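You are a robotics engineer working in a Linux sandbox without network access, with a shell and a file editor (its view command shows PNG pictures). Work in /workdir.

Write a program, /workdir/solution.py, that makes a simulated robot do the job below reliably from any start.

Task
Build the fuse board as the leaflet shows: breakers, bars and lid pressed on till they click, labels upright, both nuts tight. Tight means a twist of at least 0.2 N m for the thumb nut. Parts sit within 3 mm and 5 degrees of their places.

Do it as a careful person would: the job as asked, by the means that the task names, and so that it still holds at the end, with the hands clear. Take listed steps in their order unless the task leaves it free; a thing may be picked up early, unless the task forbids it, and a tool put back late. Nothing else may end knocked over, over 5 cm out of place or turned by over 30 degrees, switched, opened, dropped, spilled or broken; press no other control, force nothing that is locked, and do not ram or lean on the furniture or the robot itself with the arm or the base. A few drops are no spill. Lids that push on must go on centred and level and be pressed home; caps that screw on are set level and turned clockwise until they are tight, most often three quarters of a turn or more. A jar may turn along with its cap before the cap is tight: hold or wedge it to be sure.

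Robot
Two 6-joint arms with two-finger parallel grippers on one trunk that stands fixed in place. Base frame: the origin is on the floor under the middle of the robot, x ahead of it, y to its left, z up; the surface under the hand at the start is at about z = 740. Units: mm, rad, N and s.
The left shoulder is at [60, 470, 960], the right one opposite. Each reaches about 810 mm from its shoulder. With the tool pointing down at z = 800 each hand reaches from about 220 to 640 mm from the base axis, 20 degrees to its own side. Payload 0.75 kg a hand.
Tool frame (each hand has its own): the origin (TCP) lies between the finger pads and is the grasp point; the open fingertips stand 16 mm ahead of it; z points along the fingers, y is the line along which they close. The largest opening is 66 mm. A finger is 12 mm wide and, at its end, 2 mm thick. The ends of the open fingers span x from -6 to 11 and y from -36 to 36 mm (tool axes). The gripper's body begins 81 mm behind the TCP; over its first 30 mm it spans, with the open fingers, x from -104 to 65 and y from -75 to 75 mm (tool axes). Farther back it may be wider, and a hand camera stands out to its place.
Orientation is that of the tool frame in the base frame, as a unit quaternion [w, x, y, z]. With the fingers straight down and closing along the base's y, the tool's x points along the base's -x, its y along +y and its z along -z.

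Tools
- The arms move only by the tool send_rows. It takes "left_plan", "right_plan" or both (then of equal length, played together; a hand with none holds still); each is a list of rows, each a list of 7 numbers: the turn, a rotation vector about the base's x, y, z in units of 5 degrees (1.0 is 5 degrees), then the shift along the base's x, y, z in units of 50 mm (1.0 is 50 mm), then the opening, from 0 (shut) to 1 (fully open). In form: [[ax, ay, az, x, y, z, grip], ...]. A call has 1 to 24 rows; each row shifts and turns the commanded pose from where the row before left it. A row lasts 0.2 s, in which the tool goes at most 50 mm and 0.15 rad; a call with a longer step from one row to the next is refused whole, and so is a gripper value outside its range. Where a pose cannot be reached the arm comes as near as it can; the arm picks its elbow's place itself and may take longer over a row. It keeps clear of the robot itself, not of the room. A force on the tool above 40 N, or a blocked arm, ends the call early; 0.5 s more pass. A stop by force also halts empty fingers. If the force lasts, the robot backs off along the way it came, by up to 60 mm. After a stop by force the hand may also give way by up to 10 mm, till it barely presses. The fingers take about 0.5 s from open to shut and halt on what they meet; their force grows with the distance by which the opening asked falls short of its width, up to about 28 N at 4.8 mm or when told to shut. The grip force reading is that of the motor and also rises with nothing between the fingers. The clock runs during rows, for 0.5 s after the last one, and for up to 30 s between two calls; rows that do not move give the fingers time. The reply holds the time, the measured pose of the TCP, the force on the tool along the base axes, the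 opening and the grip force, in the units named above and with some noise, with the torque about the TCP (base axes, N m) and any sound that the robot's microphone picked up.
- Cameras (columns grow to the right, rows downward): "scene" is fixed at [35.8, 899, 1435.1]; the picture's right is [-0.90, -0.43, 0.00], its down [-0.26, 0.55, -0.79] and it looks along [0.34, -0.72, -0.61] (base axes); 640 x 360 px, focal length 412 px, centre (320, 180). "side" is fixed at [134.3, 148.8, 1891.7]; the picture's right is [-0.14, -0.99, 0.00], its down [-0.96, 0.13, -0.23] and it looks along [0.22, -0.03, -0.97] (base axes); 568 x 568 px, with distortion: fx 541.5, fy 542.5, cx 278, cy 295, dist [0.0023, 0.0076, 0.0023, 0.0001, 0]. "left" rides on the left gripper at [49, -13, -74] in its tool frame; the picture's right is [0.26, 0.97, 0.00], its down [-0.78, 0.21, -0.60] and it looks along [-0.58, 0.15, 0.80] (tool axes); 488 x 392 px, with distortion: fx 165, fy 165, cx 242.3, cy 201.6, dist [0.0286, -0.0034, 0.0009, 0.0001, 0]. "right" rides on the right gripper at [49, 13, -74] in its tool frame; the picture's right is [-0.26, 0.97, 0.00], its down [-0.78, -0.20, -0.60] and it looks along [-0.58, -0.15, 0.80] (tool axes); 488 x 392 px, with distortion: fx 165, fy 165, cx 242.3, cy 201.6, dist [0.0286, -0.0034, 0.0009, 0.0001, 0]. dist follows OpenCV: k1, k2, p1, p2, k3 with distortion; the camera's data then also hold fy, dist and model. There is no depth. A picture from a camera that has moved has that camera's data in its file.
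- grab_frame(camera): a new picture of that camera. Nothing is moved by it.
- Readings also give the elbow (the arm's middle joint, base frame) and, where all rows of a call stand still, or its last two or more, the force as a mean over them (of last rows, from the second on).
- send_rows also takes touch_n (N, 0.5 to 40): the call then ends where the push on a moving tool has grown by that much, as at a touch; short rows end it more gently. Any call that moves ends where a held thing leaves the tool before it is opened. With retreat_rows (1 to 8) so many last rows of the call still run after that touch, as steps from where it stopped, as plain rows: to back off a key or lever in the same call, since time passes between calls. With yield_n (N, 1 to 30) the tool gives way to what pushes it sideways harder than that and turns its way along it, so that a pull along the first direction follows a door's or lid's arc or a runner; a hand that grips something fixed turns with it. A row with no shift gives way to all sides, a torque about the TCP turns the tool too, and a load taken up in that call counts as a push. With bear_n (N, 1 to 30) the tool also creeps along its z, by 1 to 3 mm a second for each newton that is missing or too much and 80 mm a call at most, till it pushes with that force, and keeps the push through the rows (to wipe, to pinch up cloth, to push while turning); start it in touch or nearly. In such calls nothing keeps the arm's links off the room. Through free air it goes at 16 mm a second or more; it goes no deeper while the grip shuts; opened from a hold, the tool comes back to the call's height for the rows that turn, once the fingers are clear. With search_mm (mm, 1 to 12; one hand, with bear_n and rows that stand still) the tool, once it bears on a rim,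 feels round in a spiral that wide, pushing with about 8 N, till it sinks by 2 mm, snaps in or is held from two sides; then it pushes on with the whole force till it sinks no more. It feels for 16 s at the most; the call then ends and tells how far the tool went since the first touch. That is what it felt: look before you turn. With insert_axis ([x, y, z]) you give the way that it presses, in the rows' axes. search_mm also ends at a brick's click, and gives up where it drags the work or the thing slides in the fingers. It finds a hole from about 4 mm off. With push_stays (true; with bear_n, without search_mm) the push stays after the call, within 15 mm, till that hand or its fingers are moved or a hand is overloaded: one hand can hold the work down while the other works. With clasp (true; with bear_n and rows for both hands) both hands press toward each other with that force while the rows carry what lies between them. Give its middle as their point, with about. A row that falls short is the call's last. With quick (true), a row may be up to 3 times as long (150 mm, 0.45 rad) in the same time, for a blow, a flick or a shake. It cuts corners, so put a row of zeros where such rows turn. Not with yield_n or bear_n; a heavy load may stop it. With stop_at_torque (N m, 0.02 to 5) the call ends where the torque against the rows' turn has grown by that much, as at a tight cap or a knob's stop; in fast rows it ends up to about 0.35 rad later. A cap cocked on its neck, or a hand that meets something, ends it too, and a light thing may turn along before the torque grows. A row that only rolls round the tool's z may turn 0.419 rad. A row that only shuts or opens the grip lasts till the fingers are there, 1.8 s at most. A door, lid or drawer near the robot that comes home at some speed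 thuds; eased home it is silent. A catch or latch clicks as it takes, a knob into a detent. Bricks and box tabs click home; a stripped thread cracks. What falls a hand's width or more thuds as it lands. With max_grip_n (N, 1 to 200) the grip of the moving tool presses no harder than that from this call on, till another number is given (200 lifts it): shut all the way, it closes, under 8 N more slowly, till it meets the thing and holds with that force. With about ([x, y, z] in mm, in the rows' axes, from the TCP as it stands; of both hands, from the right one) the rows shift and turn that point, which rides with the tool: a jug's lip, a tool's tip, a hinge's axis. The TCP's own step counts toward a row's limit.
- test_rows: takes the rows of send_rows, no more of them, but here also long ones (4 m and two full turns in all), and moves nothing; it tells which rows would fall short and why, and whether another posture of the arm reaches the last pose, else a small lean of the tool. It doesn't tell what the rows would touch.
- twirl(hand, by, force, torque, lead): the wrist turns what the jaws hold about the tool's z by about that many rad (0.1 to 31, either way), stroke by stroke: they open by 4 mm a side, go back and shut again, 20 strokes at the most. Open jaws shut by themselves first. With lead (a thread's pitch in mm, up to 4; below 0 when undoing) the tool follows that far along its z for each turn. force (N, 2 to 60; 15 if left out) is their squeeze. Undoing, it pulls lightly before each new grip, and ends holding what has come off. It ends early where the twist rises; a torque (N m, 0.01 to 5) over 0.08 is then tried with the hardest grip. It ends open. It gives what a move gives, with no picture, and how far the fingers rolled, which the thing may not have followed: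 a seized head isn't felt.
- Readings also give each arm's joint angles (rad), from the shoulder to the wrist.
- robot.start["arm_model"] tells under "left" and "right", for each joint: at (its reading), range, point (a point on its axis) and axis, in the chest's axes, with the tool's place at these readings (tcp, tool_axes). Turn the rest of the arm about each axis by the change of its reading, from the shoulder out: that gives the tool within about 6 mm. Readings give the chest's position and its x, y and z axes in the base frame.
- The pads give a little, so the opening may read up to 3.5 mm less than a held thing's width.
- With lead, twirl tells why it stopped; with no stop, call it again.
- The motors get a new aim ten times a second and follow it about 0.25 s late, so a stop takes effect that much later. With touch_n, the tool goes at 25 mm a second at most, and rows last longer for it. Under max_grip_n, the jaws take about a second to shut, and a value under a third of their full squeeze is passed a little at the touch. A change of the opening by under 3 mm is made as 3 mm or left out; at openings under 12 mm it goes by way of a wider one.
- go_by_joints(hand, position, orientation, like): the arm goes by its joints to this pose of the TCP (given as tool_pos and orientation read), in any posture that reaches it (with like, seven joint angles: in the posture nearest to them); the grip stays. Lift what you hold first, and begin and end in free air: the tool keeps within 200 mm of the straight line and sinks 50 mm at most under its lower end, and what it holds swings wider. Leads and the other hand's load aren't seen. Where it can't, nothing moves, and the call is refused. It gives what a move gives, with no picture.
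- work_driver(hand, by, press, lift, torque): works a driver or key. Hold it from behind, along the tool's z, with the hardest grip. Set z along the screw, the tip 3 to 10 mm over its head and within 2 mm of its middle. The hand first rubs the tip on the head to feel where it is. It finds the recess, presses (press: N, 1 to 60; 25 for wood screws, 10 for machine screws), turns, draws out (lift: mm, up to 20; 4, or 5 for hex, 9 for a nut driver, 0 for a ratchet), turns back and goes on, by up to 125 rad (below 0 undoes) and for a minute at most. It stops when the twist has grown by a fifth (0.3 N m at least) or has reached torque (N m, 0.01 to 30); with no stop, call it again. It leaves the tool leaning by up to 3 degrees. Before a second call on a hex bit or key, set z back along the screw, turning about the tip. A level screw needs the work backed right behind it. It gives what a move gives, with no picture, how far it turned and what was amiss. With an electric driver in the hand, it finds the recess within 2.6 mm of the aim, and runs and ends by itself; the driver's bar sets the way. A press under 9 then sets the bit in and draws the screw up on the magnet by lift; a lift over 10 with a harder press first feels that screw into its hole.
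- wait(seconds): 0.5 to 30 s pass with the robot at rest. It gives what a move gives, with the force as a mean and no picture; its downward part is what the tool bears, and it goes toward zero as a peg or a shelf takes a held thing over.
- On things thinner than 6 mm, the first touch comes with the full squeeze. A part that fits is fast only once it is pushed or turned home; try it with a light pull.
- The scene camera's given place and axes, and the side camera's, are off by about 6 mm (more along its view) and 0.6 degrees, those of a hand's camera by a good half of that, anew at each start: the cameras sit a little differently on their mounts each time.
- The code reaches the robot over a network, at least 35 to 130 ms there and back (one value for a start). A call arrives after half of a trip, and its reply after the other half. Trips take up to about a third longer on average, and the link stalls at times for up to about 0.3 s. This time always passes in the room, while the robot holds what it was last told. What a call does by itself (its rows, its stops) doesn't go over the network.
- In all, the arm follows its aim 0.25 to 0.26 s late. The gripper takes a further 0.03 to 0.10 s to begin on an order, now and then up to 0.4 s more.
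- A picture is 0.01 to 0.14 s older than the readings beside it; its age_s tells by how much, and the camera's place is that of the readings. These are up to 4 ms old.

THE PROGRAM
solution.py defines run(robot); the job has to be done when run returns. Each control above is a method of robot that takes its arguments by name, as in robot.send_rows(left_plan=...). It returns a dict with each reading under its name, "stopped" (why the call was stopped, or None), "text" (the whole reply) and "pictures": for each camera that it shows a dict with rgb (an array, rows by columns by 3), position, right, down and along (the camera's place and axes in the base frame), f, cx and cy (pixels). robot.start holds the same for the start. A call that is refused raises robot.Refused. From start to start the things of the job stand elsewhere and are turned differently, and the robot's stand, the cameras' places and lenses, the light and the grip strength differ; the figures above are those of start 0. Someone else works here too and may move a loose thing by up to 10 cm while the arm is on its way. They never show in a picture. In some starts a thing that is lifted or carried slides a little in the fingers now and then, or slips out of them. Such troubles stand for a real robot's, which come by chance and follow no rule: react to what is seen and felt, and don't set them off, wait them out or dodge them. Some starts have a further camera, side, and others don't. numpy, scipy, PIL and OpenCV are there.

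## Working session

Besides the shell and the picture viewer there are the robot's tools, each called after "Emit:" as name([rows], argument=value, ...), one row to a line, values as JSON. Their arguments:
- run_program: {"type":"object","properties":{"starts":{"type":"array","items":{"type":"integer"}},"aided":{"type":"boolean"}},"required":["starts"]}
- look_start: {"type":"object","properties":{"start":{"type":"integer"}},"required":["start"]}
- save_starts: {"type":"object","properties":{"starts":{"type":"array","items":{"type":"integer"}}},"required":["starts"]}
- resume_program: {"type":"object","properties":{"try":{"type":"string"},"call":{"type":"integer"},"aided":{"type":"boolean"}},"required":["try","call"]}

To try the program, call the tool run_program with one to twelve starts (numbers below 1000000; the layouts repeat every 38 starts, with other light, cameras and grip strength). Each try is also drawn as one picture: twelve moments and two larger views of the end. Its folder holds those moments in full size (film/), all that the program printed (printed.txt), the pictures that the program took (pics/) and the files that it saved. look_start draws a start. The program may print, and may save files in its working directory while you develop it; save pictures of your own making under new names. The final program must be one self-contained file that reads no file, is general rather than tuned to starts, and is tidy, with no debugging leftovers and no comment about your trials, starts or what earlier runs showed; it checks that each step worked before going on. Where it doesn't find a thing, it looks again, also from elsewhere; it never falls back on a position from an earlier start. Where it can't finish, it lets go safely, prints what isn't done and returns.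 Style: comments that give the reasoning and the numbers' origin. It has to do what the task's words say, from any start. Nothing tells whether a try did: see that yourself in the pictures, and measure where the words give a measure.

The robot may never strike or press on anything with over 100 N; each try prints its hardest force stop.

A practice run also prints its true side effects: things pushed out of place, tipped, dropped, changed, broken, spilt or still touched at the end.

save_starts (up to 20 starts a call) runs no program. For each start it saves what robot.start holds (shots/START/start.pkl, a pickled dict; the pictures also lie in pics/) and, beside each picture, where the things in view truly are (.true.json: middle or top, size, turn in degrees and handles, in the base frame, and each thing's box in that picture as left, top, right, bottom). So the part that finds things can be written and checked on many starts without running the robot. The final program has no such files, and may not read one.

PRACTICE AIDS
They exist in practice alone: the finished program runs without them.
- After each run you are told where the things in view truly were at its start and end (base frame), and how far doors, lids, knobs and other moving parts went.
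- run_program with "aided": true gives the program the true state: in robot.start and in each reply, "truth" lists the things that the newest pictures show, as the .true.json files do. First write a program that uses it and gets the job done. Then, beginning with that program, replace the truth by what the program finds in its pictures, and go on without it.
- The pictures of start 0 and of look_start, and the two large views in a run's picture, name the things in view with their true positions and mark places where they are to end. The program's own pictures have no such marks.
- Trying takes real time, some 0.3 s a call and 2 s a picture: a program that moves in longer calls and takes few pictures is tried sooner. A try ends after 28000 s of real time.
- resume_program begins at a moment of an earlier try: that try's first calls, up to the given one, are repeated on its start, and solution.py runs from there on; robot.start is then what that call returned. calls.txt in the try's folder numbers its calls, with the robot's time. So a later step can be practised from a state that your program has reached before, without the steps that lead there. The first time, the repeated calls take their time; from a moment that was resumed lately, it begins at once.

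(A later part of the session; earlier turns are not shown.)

Emit:
run_program(starts=[0,3,19,1])

```text
start 0: the program ran to its end; ended at 1977 s after 563 calls; force stops 3, the hardest at 40 N; side effects: none; picture: runs/013_start0/film.png
truly, at the start (base frame, mm): cable grommet middle [286.0, 189.0, 756.0], turned 162.0 degrees; cable grommet middle [276.0, 282.0, 746.0], turned 77.0 degrees; cable grommet middle [392.0, -84.0, 759.0], turned -167.0 degrees; spacer sleeve middle [301.0, -84.0, 768.0], turned 64.0 degrees; spacer sleeve middle [285.0, -4.0, 760.0], turned 105.0 degrees; front cover middle [607.0, 478.0, 773.0], turned -8.0 degrees; neutral bar middle [333.0, 30.0, 765.0], turned -90.0 degrees; earth bar middle [367.0, -247.0, 755.0], turned 18.0 degrees; main switch middle [611.0, -299.0, 766.0], turned -118.0 degrees; trip switch middle [281.0, 76.0, 763.0], turned 180.0 degrees; orange breaker middle [578.0, -165.0, 786.0], turned -90.0 degrees; blue breaker middle [468.0, -265.0, 786.0], turned -90.0 degrees; blue breaker middle [578.0, -105.0, 786.0], turned -90.0 degrees; green breaker middle [468.0, -220.0, 786.0], turned -90.0 degrees; green breaker middle [468.0, -175.0, 786.0], turned -90.0 degrees; blanking module middle [460.0, -88.0, 757.0], turned 96.0 degrees
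truly, at the end (base frame, mm): cable grommet middle [415.0, 155.0, 779.0], turned 92.0 degrees; cable grommet middle [402.0, -157.0, 762.0], turned -157.0 degrees; cable grommet middle [417.0, 86.0, 781.0], turned 92.0 degrees; spacer sleeve middle [301.0, -84.0, 768.0], turned 64.0 degrees; spacer sleeve middle [285.0, -4.0, 760.0], turned 105.0 degrees; front cover middle [607.0, 478.0, 773.0], turned -8.0 degrees; neutral bar middle [308.0, 7.0, 765.0], turned -54.0 degrees; earth bar middle [388.0, -82.0, 755.0], turned -102.0 degrees; main switch middle [345.0, -171.0, 766.0], turned -77.0 degrees; trip switch middle [310.0, 76.0, 766.0], turned -159.0 degrees; orange breaker middle [347.0, -63.0, 786.0], turned -12.0 degrees; blue breaker middle [460.0, -249.0, 757.0], turned 98.0 degrees; blue breaker middle [578.0, -105.0, 786.0], turned -90.0 degrees; green breaker middle [467.0, -184.0, 775.0], turned -51.0 degrees; green breaker middle [463.0, -137.0, 767.0], turned -86.0 degrees; blanking module middle [459.0, -85.0, 757.0], turned 95.0 degrees
e from after the stop); the commanded pose is now the measured one
131 grommet: the grommet is not where it was
133 grommet: the grommet is not where it was
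136 grommet: the grommet is not where it was
136 SKIPPED grommet
142 neutral: the neutral is not where it was
149 neutral: the neutral is not where it was
187 neutral: the neutral is not where it was
196 neutral: the orange is not where it was
198 neutral: the neutral is not where it was
213 neutral: the neutral is not where it was
213 SKIPPED neutral
232 earth: something is under the earth
244 earth: the right arm fell short: stopped in row 7 (right hand): the force on the tool passed its limit at 40 N (the readings are from after the stop); the commanded pose is now the measured one
257 earth: something is under the earth
302 earth: the earth is not where it was
317 earth: the fingers missed the earth
317 SKIPPED earth
322 main: the main is not where it was
338 main: something is under the main
349 main: the main is not where it was
406 main: the main is not where it was
412 main: the main is not where it was
414 main: the main is not where it was
414 SKIPPED main
427 trip: the sleeve is not where it was
435 trip: the trip is not where it was
446 trip: the left arm fell short: stopped in row 8 (left hand): the force on the tool passed its limit at 40 N (the readings are from after the stop); the commanded pose is now the measured one
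472 trip: the trip is not where it was
493 trip: the trip is not where it was
500 SKIPPED trip
532 orange: the orange is not where it was
562 ^^^^^^^^^^^^^^^^^^^^^^^^^^^^^^^^^^^^^^^^^^^^^^^^^^^^^^
  File "/workdir/src/50_motion.py", line 50, in call
    self.note(getattr(self.robot, control)(**arguments))
              ~~~~~~~~~~~~~~~~~~~~~~~~~~~~^^^^^^^^^^^^^
  File "/workdir/dev/h.py", line 16, in call
    t=time.time();r=f(**kw);s.wait_s+=time.time()-t;s.n+=1;s.t=r.get('t',s.t);s.pics+=name=='grab_frame'
                    ~^^^^^^
           ~~~~~~~~~~~~^^
    nap()
    ~~~^^
       ~~~~~~~~~~~~~^^^^^^^^^^^^^^^^^^^^
  File "/workdir/dev/h.py", line 126, in alarm
    def alarm(*a): raise KeyboardInterrupt('watchdog')
                   ^^^^^^^^^^^^^^^^^^^^^^^^^^^^^^^^^^^
KeyboardInterrupt: watchdog

562 end t 1972 wall 2700 wait 1796 pics 165

start 3: the program ran to its end; ended at 1742 s after 881 calls; force stops 1, the hardest at 40 N; side effects: fb way3 is still touched; fb nut0 is still touched; picture: runs/013_start3/film.png
truly, at the start (base frame, mm): cable grommet middle [379.0, -4.0, 759.0], turned -125.0 degrees; cable grommet middle [367.0, 223.0, 759.0], turned 108.0 degrees; cable grommet middle [316.0, -45.0, 759.0], turned 3.0 degrees; spacer sleeve middle [380.0, -204.0, 768.0], turned 125.0 degrees; spacer sleeve middle [394.0, -330.0, 748.0], turned 179.0 degrees; front cover middle [530.0, 415.0, 773.0], turned -90.0 degrees; neutral bar middle [283.0, 126.0, 750.0], turned -94.0 degrees; earth bar middle [558.0, -214.0, 755.0], turned 92.0 degrees; main switch middle [611.0, -249.0, 766.0], turned -126.0 degrees; trip switch middle [468.0, -115.0, 786.0], turned -90.0 degrees; orange breaker middle [578.0, -165.0, 786.0], turned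 -90.0 degrees; blue breaker middle [468.0, -265.0, 786.0], turned -90.0 degrees; blue breaker middle [578.0, -105.0, 786.0], turned -90.0 degrees; green breaker middle [468.0, -220.0, 786.0], turned -90.0 degrees; green breaker middle [468.0, -175.0, 786.0], turned -90.0 degrees; blanking module middle [343.0, -294.0, 757.0], turned -131.0 degrees
truly, at the end (base frame, mm): cable grommet middle [411.0, 23.0, 774.0], turned -113.0 degrees; cable grommet middle [384.0, -41.0, 777.0], turned -113.0 degrees; spacer sleeve middle [538.0, 104.0, 791.0], turned -111.0 degrees; spacer sleeve middle [444.0, -121.0, 801.0], turned -13.0 degrees; front cover middle [492.0, -7.0, 809.0], turned 67.0 degrees; neutral bar middle [395.0, 246.0, 765.0], turned 153.0 degrees; earth bar middle [338.0, 240.0, 765.0], turned 156.0 degrees; main switch middle [519.0, 58.0, 795.0], turned -113.0 degrees; trip switch middle [505.0, 25.0, 797.0], turned -113.0 degrees; orange breaker middle [495.0, 0.0, 798.0], turned -113.0 degrees; blue breaker middle [488.0, -16.0, 799.0], turned -113.0 degrees; blue breaker middle [481.0, -33.0, 800.0], turned -112.0 degrees; green breaker middle [474.0, -50.0, 801.0], turned -113.0 degrees; green breaker middle [467.0, -66.0, 801.0], turned -113.0 degrees; blanking module middle [460.0, -83.0, 798.0], turned -114.0 degrees; comb busbar middle [452.0, 8.0, 799.0], turned -113.0 degrees
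93 neutral: the neutral is not where it was
96 neutral: the neutral is not where it was
110 neutral: the neutral is not where it was
112 neutral: the neutral is not where it was
130 SKIPPED neutral
170 earth: the earth is not where it was
179 earth: the earth is not where it was
188 earth: the earth is not where it was
195 SKIPPED earth
552 sleeve: the sleeve is not where it was
598 nut: the nut is not where it was
600 nut: the nut is not where it was
607 nut: the nut is not where it was
616 nut: the nut is not where it was
618 nut: the nut is not where it was
748 nut: the nut is not to be seen at its seat
757 nut: the nut is not where it was
843 nut: the nut does not go into its seat
864 nut: the nut has turned in the fingers
880 ^^^^^^^^^^^^^^^^^^^^^^^^^^^^^^^^^^^^^^^^^^^^^^^^^^^^^^
  File "/workdir/src/50_motion.py", line 50, in call
    self.note(getattr(self.robot, control)(**arguments))
              ~~~~~~~~~~~~~~~~~~~~~~~~~~~~^^^^^^^^^^^^^
  File "/workdir/dev/h.py", line 16, in call
    t=time.time();r=f(**kw);s.wait_s+=time.time()-t;s.n+=1;s.t=r.get('t',s.t);s.pics+=name=='grab_frame'
                    ~^^^^^^
           ~~~~~~~~~~~~^^
    nap()
    ~~~^^
       ~~~~~~~~~~~~~^^^^^^^^^^^^^^^^^^^^
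  File "/workdir/dev/h.py", line 126, in alarm
    def alarm(*a): raise KeyboardInterrupt('watchdog')
                   ^^^^^^^^^^^^^^^^^^^^^^^^^^^^^^^^^^^
KeyboardInterrupt: watchdog

880 end t 1740 wall 2700 wait 2433 pics 178

start 19: the program ran to its end; ended at 1835 s after 977 calls; force stops 5, the hardest at 40 N; side effects: none; picture: runs/013_start19/film.png
truly, at the start (base frame, mm): cable grommet middle [353.0, 217.0, 759.0], turned -40.0 degrees; cable grommet middle [336.0, 132.0, 756.0], turned 148.0 degrees; cable grommet middle [410.0, 357.0, 759.0], turned 125.0 degrees; spacer sleeve middle [437.0, -231.0, 768.0], turned 69.0 degrees; spacer sleeve middle [677.0, -216.0, 768.0], turned 1.0 degrees; front cover middle [585.0, 443.0, 773.0], turned 93.0 degrees; neutral bar middle [357.0, 36.0, 755.0], turned 44.0 degrees; earth bar middle [384.0, -216.0, 755.0], turned 10.0 degrees; main switch middle [618.0, -291.0, 766.0], turned 131.0 degrees; trip switch middle [518.0, -115.0, 786.0], turned -90.0 degrees; orange breaker middle [628.0, -165.0, 786.0], turned -90.0 degrees; blue breaker middle [518.0, -265.0, 786.0], turned -90.0 degrees; blue breaker middle [628.0, -105.0, 786.0], turned -90.0 degrees; green breaker middle [518.0, -220.0, 786.0], turned -90.0 degrees; green breaker middle [518.0, -175.0, 786.0], turned -90.0 degrees; blanking module middle [427.0, -319.0, 754.0], turned -90.0 degrees
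truly, at the end (base frame, mm): cable grommet middle [484.0, 177.0, 764.0], turned 91.0 degrees; cable grommet middle [485.0, 37.0, 764.0], turned -90.0 degrees; cable grommet middle [485.0, 106.0, 764.0], turned -90.0 degrees; spacer sleeve middle [569.0, 229.0, 788.0], turned -12.0 degrees; spacer sleeve middle [671.0, -208.0, 768.0], turned 1.0 degrees; front cover middle [571.0, 108.0, 801.0], turned 90.0 degrees; neutral bar middle [634.0, 156.0, 769.0], turned 91.0 degrees; earth bar middle [378.0, 113.0, 765.0], turned 61.0 degrees; main switch middle [569.0, 180.0, 790.0], turned -89.0 degrees; trip switch middle [570.0, 145.0, 790.0], turned -89.0 degrees; orange breaker middle [570.0, 118.0, 791.0], turned -90.0 degrees; blue breaker middle [570.0, 100.0, 791.0], turned -90.0 degrees; blue breaker middle [570.0, 82.0, 791.0], turned -90.0 degrees; green breaker middle [571.0, 64.0, 791.0], turned -90.0 degrees; green breaker middle [570.0, 45.0, 791.0], turned -91.0 degrees; blanking module middle [429.0, 322.0, 782.0], turned -92.0 degrees
230 earth: the left arm fell short: stopped in row 8 (left hand): the force on the tool passed its limit at 40 N (the readings are from after the stop); the commanded pose is now the measured one
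244 SKIPPED earth
670 blank: the left arm can not reach there
683 blank: the left arm can not reach there
697 blank: the left arm can not reach there
711 blank: the left arm can not reach there
718 SKIPPED blank
784 sleeve: the fingers missed the sleeve
791 sleeve: the fingers missed the sleeve
827 sleeve: the sleeve is not where it was
835 sleeve: the fingers missed the sleeve
838 sleeve: the sleeve is not where it was
849 sleeve: the fingers missed the sleeve
857 sleeve: the fingers missed the sleeve
860 sleeve: the sleeve is not where it was
865 SKIPPED sleeve
977 ^^^^^^^^^^^^^^^^^^^^^^^^^^^^^^^^^^^^^^^^^^^^^^^^^^^^^^
  File "/workdir/src/50_motion.py", line 50, in call
    self.note(getattr(self.robot, control)(**arguments))
              ~~~~~~~~~~~~~~~~~~~~~~~~~~~~^^^^^^^^^^^^^
  File "/workdir/dev/h.py", line 16, in call
    t=time.time();r=f(**kw);s.wait_s+=time.time()-t;s.n+=1;s.t=r.get('t',s.t);s.pics+=name=='grab_frame'
                    ~^^^^^^
           ~~~~~~~~~~~~^^
    nap()
    ~~~^^
       ~~~~~~~~~~~~~^^^^^^^^^^^^^^^^^^^^
  File "/workdir/dev/h.py", line 126, in alarm
    def alarm(*a): raise KeyboardInterrupt('watchdog')
                   ^^^^^^^^^^^^^^^^^^^^^^^^^^^^^^^^^^^
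KeyboardInterrupt: watchdog

977 end t 1835 wall 2709 wait 2422 pics 182

start 1: the program ran to its end; ended at 1663 s after 889 calls; force stops 2, the hardest at 40 N; side effects: none; picture: runs/013_start1/film.png
truly, at the start (base frame, mm): cable grommet middle [304.0, 300.0, 759.0], turned 26.0 degrees; cable grommet middle [421.0, -84.0, 759.0], turned -93.0 degrees; cable grommet middle [368.0, 38.0, 759.0], turned 36.0 degrees; spacer sleeve middle [650.0, -200.0, 760.0], turned -110.0 degrees; spacer sleeve middle [317.0, -126.0, 768.0], turned 155.0 degrees; front cover middle [530.0, 415.0, 773.0], turned -90.0 degrees; neutral bar middle [379.0, 117.0, 755.0], turned 13.0 degrees; earth bar middle [305.0, -6.0, 755.0], turned -4.0 degrees; main switch middle [643.0, -313.0, 764.0], turned -85.0 degrees; trip switch middle [307.0, -217.0, 766.0], turned -106.0 degrees; orange breaker middle [578.0, -165.0, 786.0], turned -90.0 degrees; blue breaker middle [468.0, -265.0, 786.0], turned -90.0 degrees; blue breaker middle [578.0, -105.0, 786.0], turned -90.0 degrees; green breaker middle [468.0, -220.0, 786.0], turned -90.0 degrees; green breaker middle [468.0, -175.0, 786.0], turned -90.0 degrees; blanking module middle [344.0, -298.0, 757.0], turned -93.0 degrees
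truly, at the end (base frame, mm): cable grommet middle [419.0, 104.0, 764.0], turned 93.0 degrees; cable grommet middle [423.0, 34.0, 764.0], turned -87.0 degrees; cable grommet middle [416.0, 175.0, 764.0], turned -87.0 degrees; spacer sleeve middle [650.0, -200.0, 760.0], turned -110.0 degrees; spacer sleeve middle [499.0, 231.0, 788.0], turned 140.0 degrees; front cover middle [505.0, 110.0, 801.0], turned -87.0 degrees; neutral bar middle [567.0, 160.0, 769.0], turned 93.0 degrees; earth bar middle [571.0, 64.0, 769.0], turned 93.0 degrees; main switch middle [502.0, 182.0, 790.0], turned -87.0 degrees; trip switch middle [503.0, 146.0, 790.0], turned -87.0 degrees; orange breaker middle [505.0, 119.0, 791.0], turned -87.0 degrees; blue breaker middle [505.0, 101.0, 791.0], turned -87.0 degrees; blue breaker middle [506.0, 83.0, 791.0], turned -88.0 degrees; green breaker middle [509.0, 47.0, 791.0], turned -87.0 degrees; green breaker middle [507.0, 65.0, 791.0], turned -88.0 degrees; blanking module middle [509.0, 28.0, 786.0], turned -88.0 degrees
123 neutral: the neutral is not where it was
130 neutral: the neutral is not where it was
132 neutral: the neutral is not where it was
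549 comb: no hand can bring the comb to its seat
549 comb: no hand can bring the comb to its seat
549 comb: no hand can bring the comb to its seat
549 comb: no hand can bring the comb to its seat
549 comb: no hand can bring the comb to its seat
549 comb: no hand can bring the comb to its seat
549 SKIPPED comb
638 SKIPPED sleeve
791 nut: the left arm fell short: stopped in row 6 (left hand): the held thing left the tool; the commanded pose is now the measured one
800 nut: the fingers missed the nut
806 nut: the fingers missed the nut
812 nut: the fingers missed the nut
818 nut: the fingers missed the nut
824 nut: the fingers missed the nut
824 SKIPPED nut
831 nut: the fingers missed the nut
837 nut: the fingers missed the nut
843 nut: the fingers missed the nut
849 nut: the fingers missed the nut
855 nut: the fingers missed the nut
861 nut: the fingers missed the nut
861 SKIPPED nut
869 lid: the fingers missed the lid
872 lid: the lid is not where it was
889 The fuse board is built.
889 end t 1663 wall 2563 wait 2294 pics 160
```

```bash
cd /workdir; cut -c1-200 runs/013_start0/out.txt | head -120
```

```text
  20   seek
  20 base [-533.   -99.4 -753.8] grommet [-137, -184, 12] t0 | grommet [-239, 88, 8] t20 | grommet [-250, 182, -2] t90 | neutral [-197, -71, 17] t0 | earth [-163, -347, 7] t90 | main [84, -397, 16] t9
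  20 == grommet t 31 wall 107 wait 43 pics 8
  20  pick grommet left cost 12 at [-238.7   88.1    7.5] tilt 20 w 13 pad [ 0.   0.  13.5] lean 11 > 23 to [-84.9  69.7   7. ] True
  22    look l fixed 0.65 hand [-1.9  0.8  0.7] grommet 35/65 moved [-5.1 -0.2 -0.7][-1.7  1.1 -3.4] 
  22     take grommet True [-243.1   88.3    8.3] 67/72 gain 645/295 [0.7 0.3 1.5][-9.4 -2.3  3.7]
  23     line err [ 1.4 -0.6  5.8] 
  24     line err [0.1 1.  1.3] 
  25     holds 12.1 27.9
  27    look l fixed 0.72 hand [ 1.2  1.8 -0.5] grommet 40/45 moved [ 1.2  2.2 -1.2][0.1 0.1 0.1]  part [ 2.2  3.4 45.4][0.  0.  0.1]
  27     hold [0.  0.1 0.8][ 0.  -0.2  0.1] 
  28     line err [-0.2  0.8  0.3]  part [-0.2  0.8 33.3][0.2 0.1 0.4]
  29    look l fixed 0.64 hand [ 0.1  0.3 -0.2] grommet 41/45 moved [ 0.1  0.3 -0.4][-0.2  0.4 -0.1]  part [-0.1  1.1 32.9][0.  0.5 0.3]
  29     hold [-0.1 -0.   0.2][ 0.3 -0.3  0.2] 
  30     line err [ 0.2 -0.5  0.9]  part [ 0.3 -0.6 28.9][-0.1  0.4  0.3]
  31     line err [-1.2 -0.4  0.6]  part [-1.1 -0.4 13.6][0.1 0.4 0.4]
  32     line err [ 0.7 -1.4  4.2]  part [ 0.9 -1.4  3.2][-0.1  0.   0.6]
  33     press 5 F [9.8, -10.0, 7.8] z 29.1  part [ 0.7 -0.7 -0.1][ 0.  -0.1  0.4]
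  36     line err [-0.2 -0.7  1.4] 
  36   inserted False
  37    look l fixed 0.72 hand [ 0.  -0.2  0.2] grommet 45/54 moved [-0.3  0.6  0.1][-0.9  1.5 -0.6] 
  37   lies_in True [-0.2 -0.1  0. ][-0.7  1.6 -0.1]
  37 == grommet t 89 wall 191 wait 119 pics 12
  37  pick grommet right cost 19 at [-137.4 -184.3   11.6] tilt 0 w 13 pad [ 0.   0.  13.5] lean 8 > 8 to [-194.1  -92.1    0. ] False
  41    look r fixed 0.33 hand [ 1.9 -0.2 -0.4] grommet 61/73 moved [-1.7 -0.5  0. ][-0.4 -0.2 -0. ] 
  41     take neutral False [-204.2  -47.2   27.7] 4/20 gain 271/223 [0. 0. 0.][0. 0. 0.]
  42     line err [-1.9 -1.9 -0.8] 
  43     line err [-1.1 -2.6 -1.7] 
  44     line err [-0.2 -0.1 -0.4] 
  45     holds 11.9 28.0
  45   put
  49    look r fixed 0.60 hand [-0.6  0.9  0.2] grommet 46/56 moved [-0.8  2.2 -2.7][ 0.6  0.4 -0.1] 
  49     take neutral False [-197.   -74.4   16.7] 21/124 gain 154/310 [0. 0. 0.][0. 0. 0.]
  49     hold [ 0.7 -0.1  3.1][ 0.2  0.4 -0. ] 
  50     line err [ 3.9  8.9 35.1] 
  50 !! grommet: something is under the grommet
  50   recover
  51   put
  54    look r fixed 0.65 hand [-0.1 -1.7  0.1] grommet 47/55 moved [-0.2 -1.5 -0.4][ 0.3  0.  -0.1] 
  54     hold [-0.4  0.   0.5][ 0.1 -0.6  0.1] 
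  55     line err [-3.  -3.2  0.5] 
  58     line err [-0.2  0.3  3.7] 
  58  pick grommet left cost 15 at [-151.5 -217.1   11.2] tilt 0 w 13 pad [ 0.   0.  13.5] lean 22 > 23 to [-84.9  -0.2   6.9] True
  61    look l fixed 0.31 hand [ 1.8 -1.4 -0.3] grommet 48/67 moved [-1.9  0.3  0.1][-0.1 -0.  -0.9] 
  61     take neutral True [-196.8  -63.9   16.6] 113/173 gain 1183/806 [ 1.4 -3.4 -0.1][-0.5 -0.   5. ]
  62     line err [-0.6 -0.9 -3.4] 
  63     line err [-0.7  0.2 -1.2] 
  64     holds 11.9 28.0
  66    look l fixed 0.50 hand [-0.4  0.8  0.4] grommet 43/47 moved [-0.4  1.   1.3][ 0.8 -0.5  0.5]  part [-1.8  3.1 43. ][ 0.7 -0.6  0.4]
  66     hold [ 0.2  0.1 -0.9][ 0.4 -0.6  0.1] 
  67     line err [-3.4  3.3 -3.9]  part [-3.6  3.3 29.1][ 1.4 -0.2 -0.1]
  68    look l fixed 0.53 hand [-0.1 -0.   0.2] grommet 43/47 moved [-0.1  0.   0.4][ 0.4 -0.   0.1]  part [-3.7  3.3 29.5][ 1.8 -0.3  0. ]
  68     hold [ 0.   0.  -0.2][ 0.  -0.4 -0. ] 
  69     line err [ 0.2  0.2 -0.1]  part [ 0.3  0.2 27.9][ 0.2 -0.1  0.2]
  70     line err [-0.6 -0.   2.7]  part [-0.7 -0.1 15.7][-0.2 -0.2  0. ]
  71     line err [-0.  -0.3  1.6]  part [-0.1 -0.3  0.6][-0.4 -0.4  0.1]
  74     line err [ 0.  -0.4  1.3] 
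  74   inserted False
  75    look l fixed 0.58 hand [-0.1  0.3  0. ] grommet 38/58 moved [ 0.1 -0.   0.1][ 0.9 -1.4 -1.2] 
  75   lies_in True [ 0.  -0.2  0.4][ 0.5 -1.9 -1.1]
  75 == grommet t 174 wall 310 wait 225 pics 19
  75  pick grommet left cost 28 at [-254.   182.7   -2.1] tilt 90 w 28 pad [-2.5  0.  11.2] lean 38 > 52 to [-138.7  210.1    0. ] False
  77    look l fixed 0.67 hand [-1.5  0.4 -0.3] grommet 96/100 moved [0.8 0.6 0.1][-0.  -0.1  0.2] 
  78     line err [-2.7  0.7 -0.1] 
  79     line err [0.1 1.  1.9] 
  80     line err [ 0.9 -1.2  1.2] 
  81     holds 28.1 28.1
  81   put
  84    look l fixed 0.49 hand [-0.7 -0.6  0.4] grommet 70/73 moved [-0.3 -0.2 -0.1][-2.   1.1 -0.4] 
  84     hold [-0.1 -0.1  0.7][ 0.3  2.3 -0.1] 
  85     line err [-0.5 -0.3  2.6] 
  88     line err [ 1.2 -2.2  3.5] 
  88  pick grommet left cost 11 at [-140.4  209.3   11.2] tilt 0 w 13 pad [ 0.   0.  13.5] lean 0 > 0 to [-84.9 -70.1   6.9] True
  90    look l fixed 0.56 hand [-0.   0.7  1.3] grommet 45/68 moved [-0.3 -1.2  0. ][ 0.1 -0.1  0.7] 
  91     line err [-2.5  1.5 -1.4] 
  92     line err [-1.8  0.2  0.5] 
  93     holds 11.9 28.4
  96    look l fixed 0.61 hand [ 1.3 -0.5 -1.3] grommet 36/53 moved [ 1.4  0.2 -1.3][ 0.1 -0.6 -0.2]  part [ 0.1 -0.  43.1][-0.1 -0.6 -0.3]
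  96     hold [-0.7 -0.  -0. ][ 0.3 -0.1  0.2] 
  97     line err [-2.6  1.7 -5.6]  part [-2.8  1.9 27.4][ 0.5 -0.3  0.1]
  98    look l fixed 0.62 hand [ 0.2 -0.   0. ] grommet 39/56 moved [ 0.2  0.1 -0. ][-0.5 -0.4 -0.1]  part [-2.6  1.9 27.4][ 0.  -0.7 -0. ]
  98     hold [-0.1  0.   0. ][0.4 0.5 0.1] 
  99     line err [-0.8 -0.1 -1.6]  part [-0.9 -0.2 26.4][ 0.  -0.8 -0. ]
 100     line err [ 1.4 -2.2  8.6]  part [ 1.3 -2.3 21.6][-0.5 -1.2 -0. ]
 101     line err [ 0.  -1.1 -2.8]  part [-0.6  0.3 30.2][-0.3 -1.  -0. ]
 102    look l fixed 0.63 hand [-0.1 -0.1  0.1] grommet 40/56 moved [-0.2  0.1 -0. ][-0.1 -0.2 -0.1]  part [-0.6  0.6 30.1][-0.4 -1.2 -0.1]
 102     hold [-0.2  0.   0.1][0.3 0.2 0.1] 
 103     line err [ 0.8 -1.2  0.7]  part [ 0.3  0.1 28.7][-0.7 -1.6 -0.1]
 104     line err [ 0.3 -0.2 -0.4]  part [-0.3  1.1 25.6][-0.7 -1.6 -0.2]
 105     line err [-0.5  0.3 -0.8]  part [-1.2  1.7 12.2][-0.7 -1.5 -0.2]
 106     line err [-0.5  0.9  2.7]  part [-0.8  1.   1.7][-0.7 -1.5 -0.2]
 109     line err [ 0.4 -0.8 -0.5] 
 109   inserted False
 110    look l fixed 0.65 hand [ 0.  -0.3  0.8] grommet 57/71 moved [ 0.2 -0.5 -0.1][ 1.   0.  -0.3] 
 112    look l fixed 0.63 hand [-0.3  1.1 -0.9] grommet 53/63 moved [ 0.1 -0.5  1.6][-0.3  0.1  0.2] 
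 112   lies_in True [-0.4  0.1  3. ][-0.1 -1.4 -0.2]
 112  pick grommet right cost 40 at [-85.6 -70.3  19.1] tilt 179 w 13 pad [0. 0. 9.] lean 45 > 45 to [-152.  -257.4   14.2] False
 115    look r fixed 0.70 hand [0.9 0.6 0.3] grommet 74/87 moved [-0.1  0.1 -0. ][0.3 0.6 0.7] 
 116     line err [ 0.9 -1.6 -1.1] 
 117     line err [-0.2  1.   0.7] 
 118     holds 11.9 28.3
 118   put
 119    >> ['stopped in row 7 (right hand): the force on the tool passed its limit at 40 N (the readings are from after the stop); the commande']
 119 !! grommet: the right arm fell short: stopped in row 7 (right hand): the force on the tool passed its limit at 40 N (the readings are from after the stop); the commanded pose is now the measured 
 119   recover
 120   put
 121     line err [ 3.8  4.3 10.8] 
 125    look r fixed 0.42 hand [16.3 -2.8 -0.5] grommet 62/74 moved [15.8 -3.3 -0.6][ 0.4 -0.9 -3.1] 
 125     take green True [ -49.7 -281.5   37.9] 88/139 gain 2481/970 [ 2.1 -0.2  0. ][ 0.7 -0.   3. ]
 125     take comb True [-128.2  -31.2    4.4] 72/100 gain 3939/1173 [-1.2 20.4 -0. ][ 0.3  0.  -3.7]
 125     take neutral True [-177.7  -73.3   27.6] 41/63 gain 746/508 [ 0.3 -3.9 -0. ][ -0.    0.2 -10.4]
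 125     hold [-0.3  0.  -0.2][-0.8  1.6  0.3] refused [0. 0. 0.][ 0. -0. -0.]
 126     line err [ 0.5 -1.7  4.2] 
 129     line err [-0.7 -0.9  3.8] 
 129  pick grommet right cost 25 at [-131.7 -268.6   14.3] tilt 90 w 13 pad [ 0.   0.  13.5] lean 8 > 8 to [-155.  -306.3   14.2] False
 131    look r fixed 0.51 hand [ 8.7 -4.3 -0.8] grommet 16/61 moved [-0.7  0.2 -0. ][ 0.2  0.  -3.8] 
 131     take blue False [-192.9  -34.    12.3] 6/33 gain 319/288 [0. 0. 0.][0. 0. 0.]
 131     take earth False [-135.5 -350.7   17.6] 1/46 gain 476/315 [0. 0. 0.][0. 0. 0.]
 131     take earth False [ -30.6 -285.2   16.7] 6/42 gain 393/494 [0. 0. 0.][0. 0. 0.]
 131     take earth False [ -32.7 -278.3   27.7] 1/39 gain 301/379 [0. 0. 0.][0. 0. 0.]
```

View /workdir/runs/013_start0/film.png

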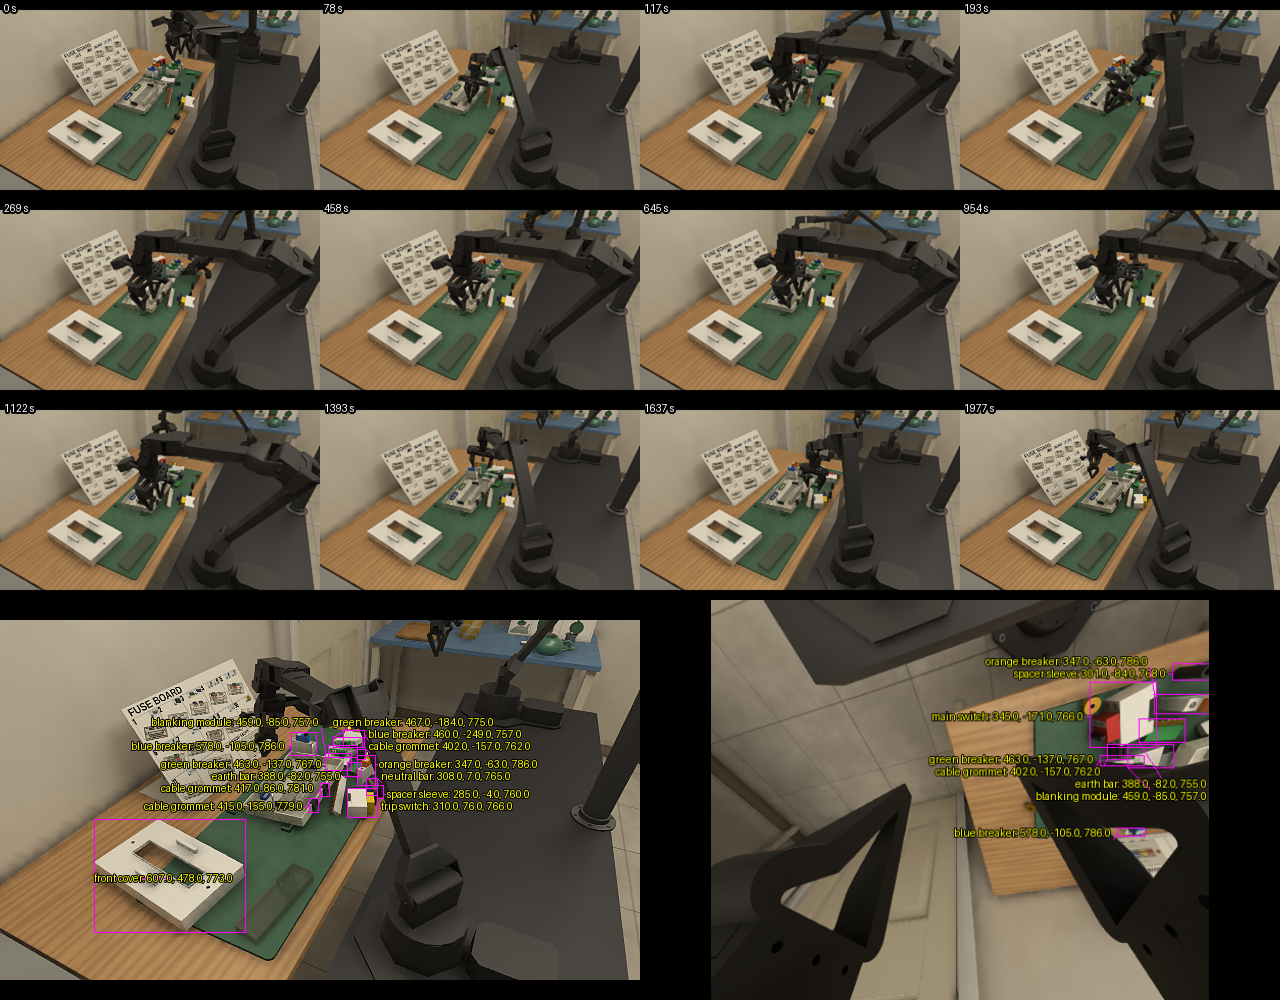

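```bash
cd /workdir; ./py dev/ovs.py 013_start0 41,49,61,112,115,125; cat dev/ovs.py | head -20
```

```text
"ovs.py run n1,n2.. [x0 y0 x1 y1] : sheet of overlays"
import sys,cv2,vw
r=sys.argv[1];ns=sys.argv[2].split(',');b=[int(a) for a in sys.argv[3:7]] or [0,0,976,784];w=b[2]-b[0]
cols=3 if len(ns)>4 else 2 if len(ns)>1 else 1
vw.sheet([cv2.imread('/workdir/runs/%s/ov/%04d.jpg'%(r,int(n)))[b[1]:b[3],b[0]:b[2],::-1] for n in ns],'a',cols,min(1470/cols/w,2.5),ns)
```

View /workdir/v/a.png

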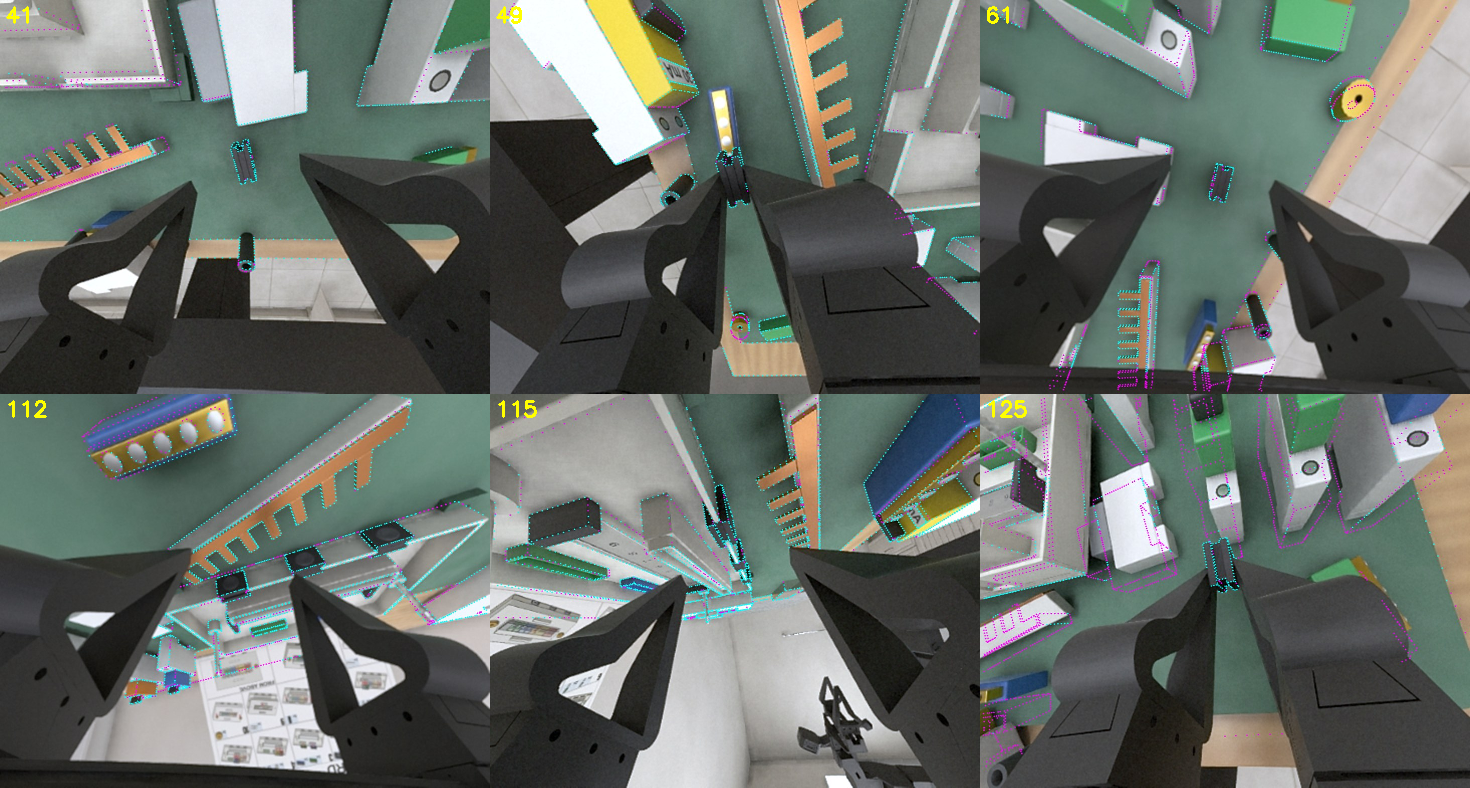

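```bash
cd /workdir; sed -n '/== neutral/,/== main/p' runs/013_start3/out.txt | cut -c1-180 | head -130
```

```text
  91 == neutral t 167 wall 303 wait 230 pics 23
  91  pick neutral left cost 25 at [-247.8   25.1    0.8] tilt 110 w 55 pad [-2.5  0.  22. ] lean 3 > 23 to [-149.9  193.     7. ] False
  93    look l fixed 0.53 hand [-0.7  0.6  0.7] neutral 41/149 moved [2.2 1.2 0. ][ 0.1  0.  -0.3] 
  93     take neutral False [-245.6   26.3    0.8] 60/182 gain 1925/1135 [0. 0. 0.][0. 0. 0.]
  93     take neutral False [-246.9   28.2    9.6] 22/97 gain 1561/789 [0. 0. 0.][0. 0. 0.]
  93     take neutral False [-245.3   23.3    9.6] 9/96 gain 1525/797 [0. 0. 0.][0. 0. 0.]
  93     take neutral False [-245.8   29.     4.7] 23/183 gain 1667/1152 [0. 0. 0.][0. 0. 0.]
  93     take neutral False [-243.5   29.5    4. ] 10/191 gain 1113/1139 [0. 0. 0.][0. 0. 0.]
  93     take neutral False [-243.2   26.5    8.7] 9/211 gain 915/778 [0. 0. 0.][0. 0. 0.]
  93     take neutral False [-243.    24.1    8.7] 5/213 gain 893/784 [0. 0. 0.][0. 0. 0.]
  93     take neutral False [-253.9   27.9   19.7] 0/102 gain 487/618 [0. 0. 0.][0. 0. 0.]
  93     take neutral False [-255.9   28.2   19.7] 1/139 gain 368/661 [0. 0. 0.][0. 0. 0.]
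  93     take neutral False [-245.6   23.4    9.6] 10/96 gain 1535/793 [0. 0. 0.][0. 0. 0.]
  93     take neutral False [-246.1   27.3    6.5] 13/121 gain 1696/1155 [0. 0. 0.][0. 0. 0.]
  93     take neutral False [-245.1   22.9    9.6] 9/96 gain 1465/803 [0. 0. 0.][0. 0. 0.]
  93     take neutral False [-244.8   24.1    4.9] 2/145 gain 1292/1150 [0. 0. 0.][0. 0. 0.]
  93     take neutral False [-243.1   26.6    8.7] 8/211 gain 912/783 [0. 0. 0.][0. 0. 0.]
  93     take neutral False [-243.    26.8    8.7] 9/211 gain 903/783 [0. 0. 0.][0. 0. 0.]
  93     take neutral False [-248.    23.5    7.5] 3/145 gain 1016/1138 [0. 0. 0.][0. 0. 0.]
  93     take neutral False [-256.3   27.2   19.7] 4/142 gain 456/685 [0. 0. 0.][0. 0. 0.]
  93     take neutral False [-246.4   29.3    9.6] 19/97 gain 1525/787 [0. 0. 0.][0. 0. 0.]
  93     take neutral True [-247.2   26.8    2.8] 77/179 gain 1868/1169 [-1.6 -2.8 -0.6][ 3.4 14.9 -3.5]
  93 !! neutral: the neutral is not where it was
  93   recover
  93  pick neutral left cost 33 at [-247.2   26.8    2.8] tilt 93 w 55 pad [-2.5  0.  22. ] lean 13 > 15 to [-140.5  106.5    7. ] False
  96    look l fixed 0.65 hand [ 0.9 -0.3 -0.3] neutral 102/128 moved [ 0.1 -0.1 -1.4][ -5.2 -16.   -3.6] 
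  96 !! neutral: the neutral is not where it was
  96   recover
  96  pick neutral left cost 30 at [-247.1   26.7    1.3] tilt 109 w 55 pad [-2.5  0.  22. ] lean 18 > 38 to [-172.8  171.3    7. ] False
  98    look l fixed 0.64 hand [-0.2  0.3 -0.3] neutral 89/121 moved [-0.  -0.1  0.1][-0.2 -0.3  0.1] 
  99     line err [0.4 0.3 0.3] 
 100     line err [-1.6  0.6  1.8] 
 101     line err [-0.1 -0.1 -1. ] 
 102     holds 54.8 33.2
 102   put
 104    look l fixed 0.57 hand [-0.9  0.9 -0.3] neutral 55/85 moved [-1.2 -0.6 -0.4][2.2 0.2 0.8] 
 104     hold [-1.1 -0.2  1.3][-0.2  1.9 -0.4] 
 105     line err [ 1.1 -0.4  2.3] 
 108     line err [-0.2 -0.5  2.9] 
 108  pick neutral left cost 21 at [-172.2  153.5    7. ] tilt 90 w 55 pad [-2.5  0.  22. ] lean 45 > 45 to [63.8 48.   6.8] True
 110    look l fixed 0.67 hand [0.4 0.1 1. ] neutral 79/189 moved [1.1 3.1 0. ][-0.2  0.  -0.8] 
 110     take neutral False [-171.2  156.7    7. ] 79/189 gain 2437/1135 [0. 0. 0.][0. 0. 0.]
 110     take neutral False [-169.  156.    7.] 40/190 gain 2343/1125 [0. 0. 0.][0. 0. 0.]
 110     take neutral False [-167.2  156.3    7. ] 42/189 gain 2117/1123 [0. 0. 0.][0. 0. 0.]
 110     take neutral False [-169.7  157.1   17.6] 10/91 gain 1397/697 [0. 0. 0.][0. 0. 0.]
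 110     take neutral False [-170.3  158.8   17.6] 6/91 gain 1277/698 [0. 0. 0.][0. 0. 0.]
 110     take neutral False [-174.7  151.7   27.7] 3/115 gain 818/551 [0. 0. 0.][0. 0. 0.]
 110     take neutral False [-170.9  148.4   27.7] 3/88 gain 803/535 [0. 0. 0.][0. 0. 0.]
 110     take neutral False [-171.4  159.8   16.7] 1/242 gain 669/666 [0. 0. 0.][0. 0. 0.]
 110     take neutral False [-171.6  159.8   16.7] 3/242 gain 640/665 [0. 0. 0.][0. 0. 0.]
 110     take neutral False [-167.6  156.2    7. ] 42/189 gain 2171/1129 [0. 0. 0.][0. 0. 0.]
 110     take neutral False [-171.9  159.6    7. ] 6/139 gain 1773/1107 [0. 0. 0.][0. 0. 0.]
 110     take neutral False [-169.7  157.6   17.6] 2/91 gain 1346/704 [0. 0. 0.][0. 0. 0.]
 110     take neutral False [-175.7  158.5   17.6] 4/91 gain 1184/718 [0. 0. 0.][0. 0. 0.]
 110     take neutral False [-171.1  148.2   27.7] 4/88 gain 803/538 [0. 0. 0.][0. 0. 0.]
 110     take neutral False [-170.8  148.4   27.7] 3/88 gain 786/535 [0. 0. 0.][0. 0. 0.]
 110     take neutral False [-171.9  159.9   16.7] 0/241 gain 663/664 [0. 0. 0.][0. 0. 0.]
 110     take neutral False [-171.6  159.9   16.7] 3/242 gain 635/666 [0. 0. 0.][0. 0. 0.]
 110     take neutral True [-171.1  157.     7. ] 82/189 gain 2433/1133 [-2.9  1.1  0. ][-0.1  0.  -0.6]
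 110 !! neutral: the neutral is not where it was
 110   recover
 110  pick neutral left cost 20 at [-171.1  157.     7. ] tilt 90 w 55 pad [-2.5  0.  22. ] lean 45 > 45 to [63.9 48.1  6.8] True
 112    look l fixed 0.67 hand [-0.1 -0.2  0.1] neutral 81/193 moved [ 0.   0.2 -0. ][-0. -0.  0.] 
 112     take neutral False [-171.1  157.2    7. ] 80/196 gain 2308/1137 [0. 0. 0.][0. 0. 0.]
 112     take neutral False [-167.9  156.9    7. ] 50/200 gain 2094/1124 [0. 0. 0.][0. 0. 0.]
 112     take neutral False [-174.   159.5    7. ] 0/139 gain 1558/1116 [0. 0. 0.][0. 0. 0.]
 112     take neutral False [-169.1  158.9   17.6] 6/91 gain 1278/691 [0. 0. 0.][0. 0. 0.]
 112     take neutral False [-174.7  158.9   17.6] 2/89 gain 1225/700 [0. 0. 0.][0. 0. 0.]
 112     take neutral False [-174.1  152.4   27.7] 1/80 gain 801/516 [0. 0. 0.][0. 0. 0.]
 112     take neutral False [-173.6  152.6   27.7] 0/80 gain 794/511 [0. 0. 0.][0. 0. 0.]
 112     take neutral False [-171.8  160.7   16.7] 1/241 gain 634/648 [0. 0. 0.][0. 0. 0.]
 112     take neutral False [-173.3  160.5   16.7] 3/236 gain 598/649 [0. 0. 0.][0. 0. 0.]
 112     take neutral False [-168.8  156.6    7. ] 41/200 gain 2194/1130 [0. 0. 0.][0. 0. 0.]
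 112     take neutral False [-166.4  157.     7. ] 50/200 gain 1909/1119 [0. 0. 0.][0. 0. 0.]
 112     take neutral False [-174.6  159.1   17.6] 3/89 gain 1234/699 [0. 0. 0.][0. 0. 0.]
 112     take neutral False [-174.2  159.1   17.6] 2/90 gain 1194/702 [0. 0. 0.][0. 0. 0.]
 112     take neutral False [-175.4  152.2   27.7] 2/80 gain 821/516 [0. 0. 0.][0. 0. 0.]
 112     take neutral False [-171.3  149.7   27.7] 3/86 gain 773/523 [0. 0. 0.][0. 0. 0.]
 112     take neutral False [-171.3  160.9   16.7] 2/237 gain 646/650 [0. 0. 0.][0. 0. 0.]
 112     take neutral False [-172.1  160.5   16.7] 2/236 gain 633/649 [0. 0. 0.][0. 0. 0.]
 112     take neutral False [-167.9  157.     7. ] 49/200 gain 2114/1124 [0. 0. 0.][0. 0. 0.]
 112     take neutral False [-175.7  158.9   17.6] 3/90 gain 1205/698 [0. 0. 0.][0. 0. 0.]
 112     take neutral False [-174.6  159.1   17.6] 2/90 gain 1202/704 [0. 0. 0.][0. 0. 0.]
 112     take neutral False [-174.2  152.4   27.6] 0/80 gain 808/513 [0. 0. 0.][0. 0. 0.]
 112     take neutral False [-172.7  152.9   27.7] 0/76 gain 779/516 [0. 0. 0.][0. 0. 0.]
 112     take neutral False [-171.7  160.6   16.7] 2/241 gain 631/649 [0. 0. 0.][0. 0. 0.]
 112     take neutral False [-172.   160.8   16.7] 1/241 gain 636/651 [0. 0. 0.][0. 0. 0.]
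 112 !! neutral: the neutral is not where it was
 112   recover
 112   seek
 114    look l fixed 0.73 hand [ 0.3 -0.2 -0.1]  
 117    look l fixed 0.68 hand [ 0.4 -0.4  0.5]  
 117     take neutral True [-170.8  156.1    7.2] 163/219 gain 4257/1936 [-0.1  0.1  0.2][-0.3 -0.  -1.2]
 117  pick neutral left cost 23 at [-170.8  156.1    7.2] tilt 90 w 55 pad [-2.5  0.  22. ] lean 37 > 52 to [-135.4  146.7    0. ] False
 120    look l fixed 0.65 hand [-0.6 -0.  -0.4] neutral 153/238 moved [-0.3 -0.  -0.1][-0.3 -0.1 -0.7] 
 121     line err [0.3 0.4 0.8] 
 122     line err [ 0.6 -0.9  0.9] 
 123     holds 54.8 32.2
 123   put
 126    look l fixed 0.70 hand [0.3 0.4 0.5] neutral 176/214 moved [ 0.8  0.9 -0.1][-0.9  0.6  0.2] 
 126     hold [-0.   0.3  0.9][ 0.2 -1.   0. ] 
 127     line err [0.7 0.1 0.8] 
 130     line err [-0.   0.3  0.2] 
 130 !! SKIPPED neutral
 130   recover
 130 == earth t 275 wall 443 wait 333 pics 33
 130   make_room
 130  pick main right cost 0 at [  79.7 -347.3   17.3] tilt 91 w 44 pad [ 0.  -6.  58.5] lean 16 > 15 to [-210.3 -162.2   17.2] False
 133    look r fixed 0.61 hand [3.2 1.9 0.5] main 199/228 moved [-1.  -1.6  1.1][-0.   0.7  0.6] 
 134     line err [-0.2  0.9  0.6] 
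 135     line err [-0.3 -0.6  1.1] 
 136     holds 44.5 32.7
 136   put
 139    look r fixed 0.68 hand [-1.  -1.9 -0.5] main 198/221 moved [-0.6 -2.4 -2.4][-1.9 -4.7  0.3] 
 139     hold [ 0.1 -0.1  0.1][-0.  -5.1  0. ] 
 140     line err [ 0.3 -0.2  1.8] 
 143     line err [ 0.7 -0.5  2.1] 
 143  pick earth right cost 39 at [  27.5 -313.3    6.7] tilt 90 w 33 pad [-2.5  0.  16.7] lean 15 > 15 to [-218.2  -13.5    7. ] False
 145    look r fixed 0.57 hand [1.4 1.3 0.4] earth 99/185 moved [-1.4 -0.  -0.1][ 0.1 -0.3 -1. ] 
 146     line err [ 0.4  0.4 -0.1] 
 147     line err [-1.1  0.1  0.9] 
 148     holds 32.8 33.6
 148   put
 150    look r fixed 0.70 hand [-0.2 -1.6 -1. ] earth 46/125 moved [-0.2 -1.8 -0.2][0.4 0.1 0.1] 
 150     hold [ 0.   0.1 -0.8][-0.1  0.7 -0.2] refused [ 0.1 -0.2 -0.9][-7.5  1.4 -2.4]
 151     line err [0.5 0.8 2. ] 
 154     line err [ 0.4 -0.5 -1.6] 
 154  pick earth left cost 29 at [-201.1  -10.3    7. ] tilt 90 w 55 pad [-2.5  0.  22. ] lean 30 > 60 to [-194.7  140.2    0. ] False
 157    look l fixed 0.66 hand [-1.  -0.1 -0.2] earth 108/156 moved [-0.4 -0.2  0.2][ 0.1 -0.1  0. ] 
 158     line err [-1.1  0.1  0.4] 
```

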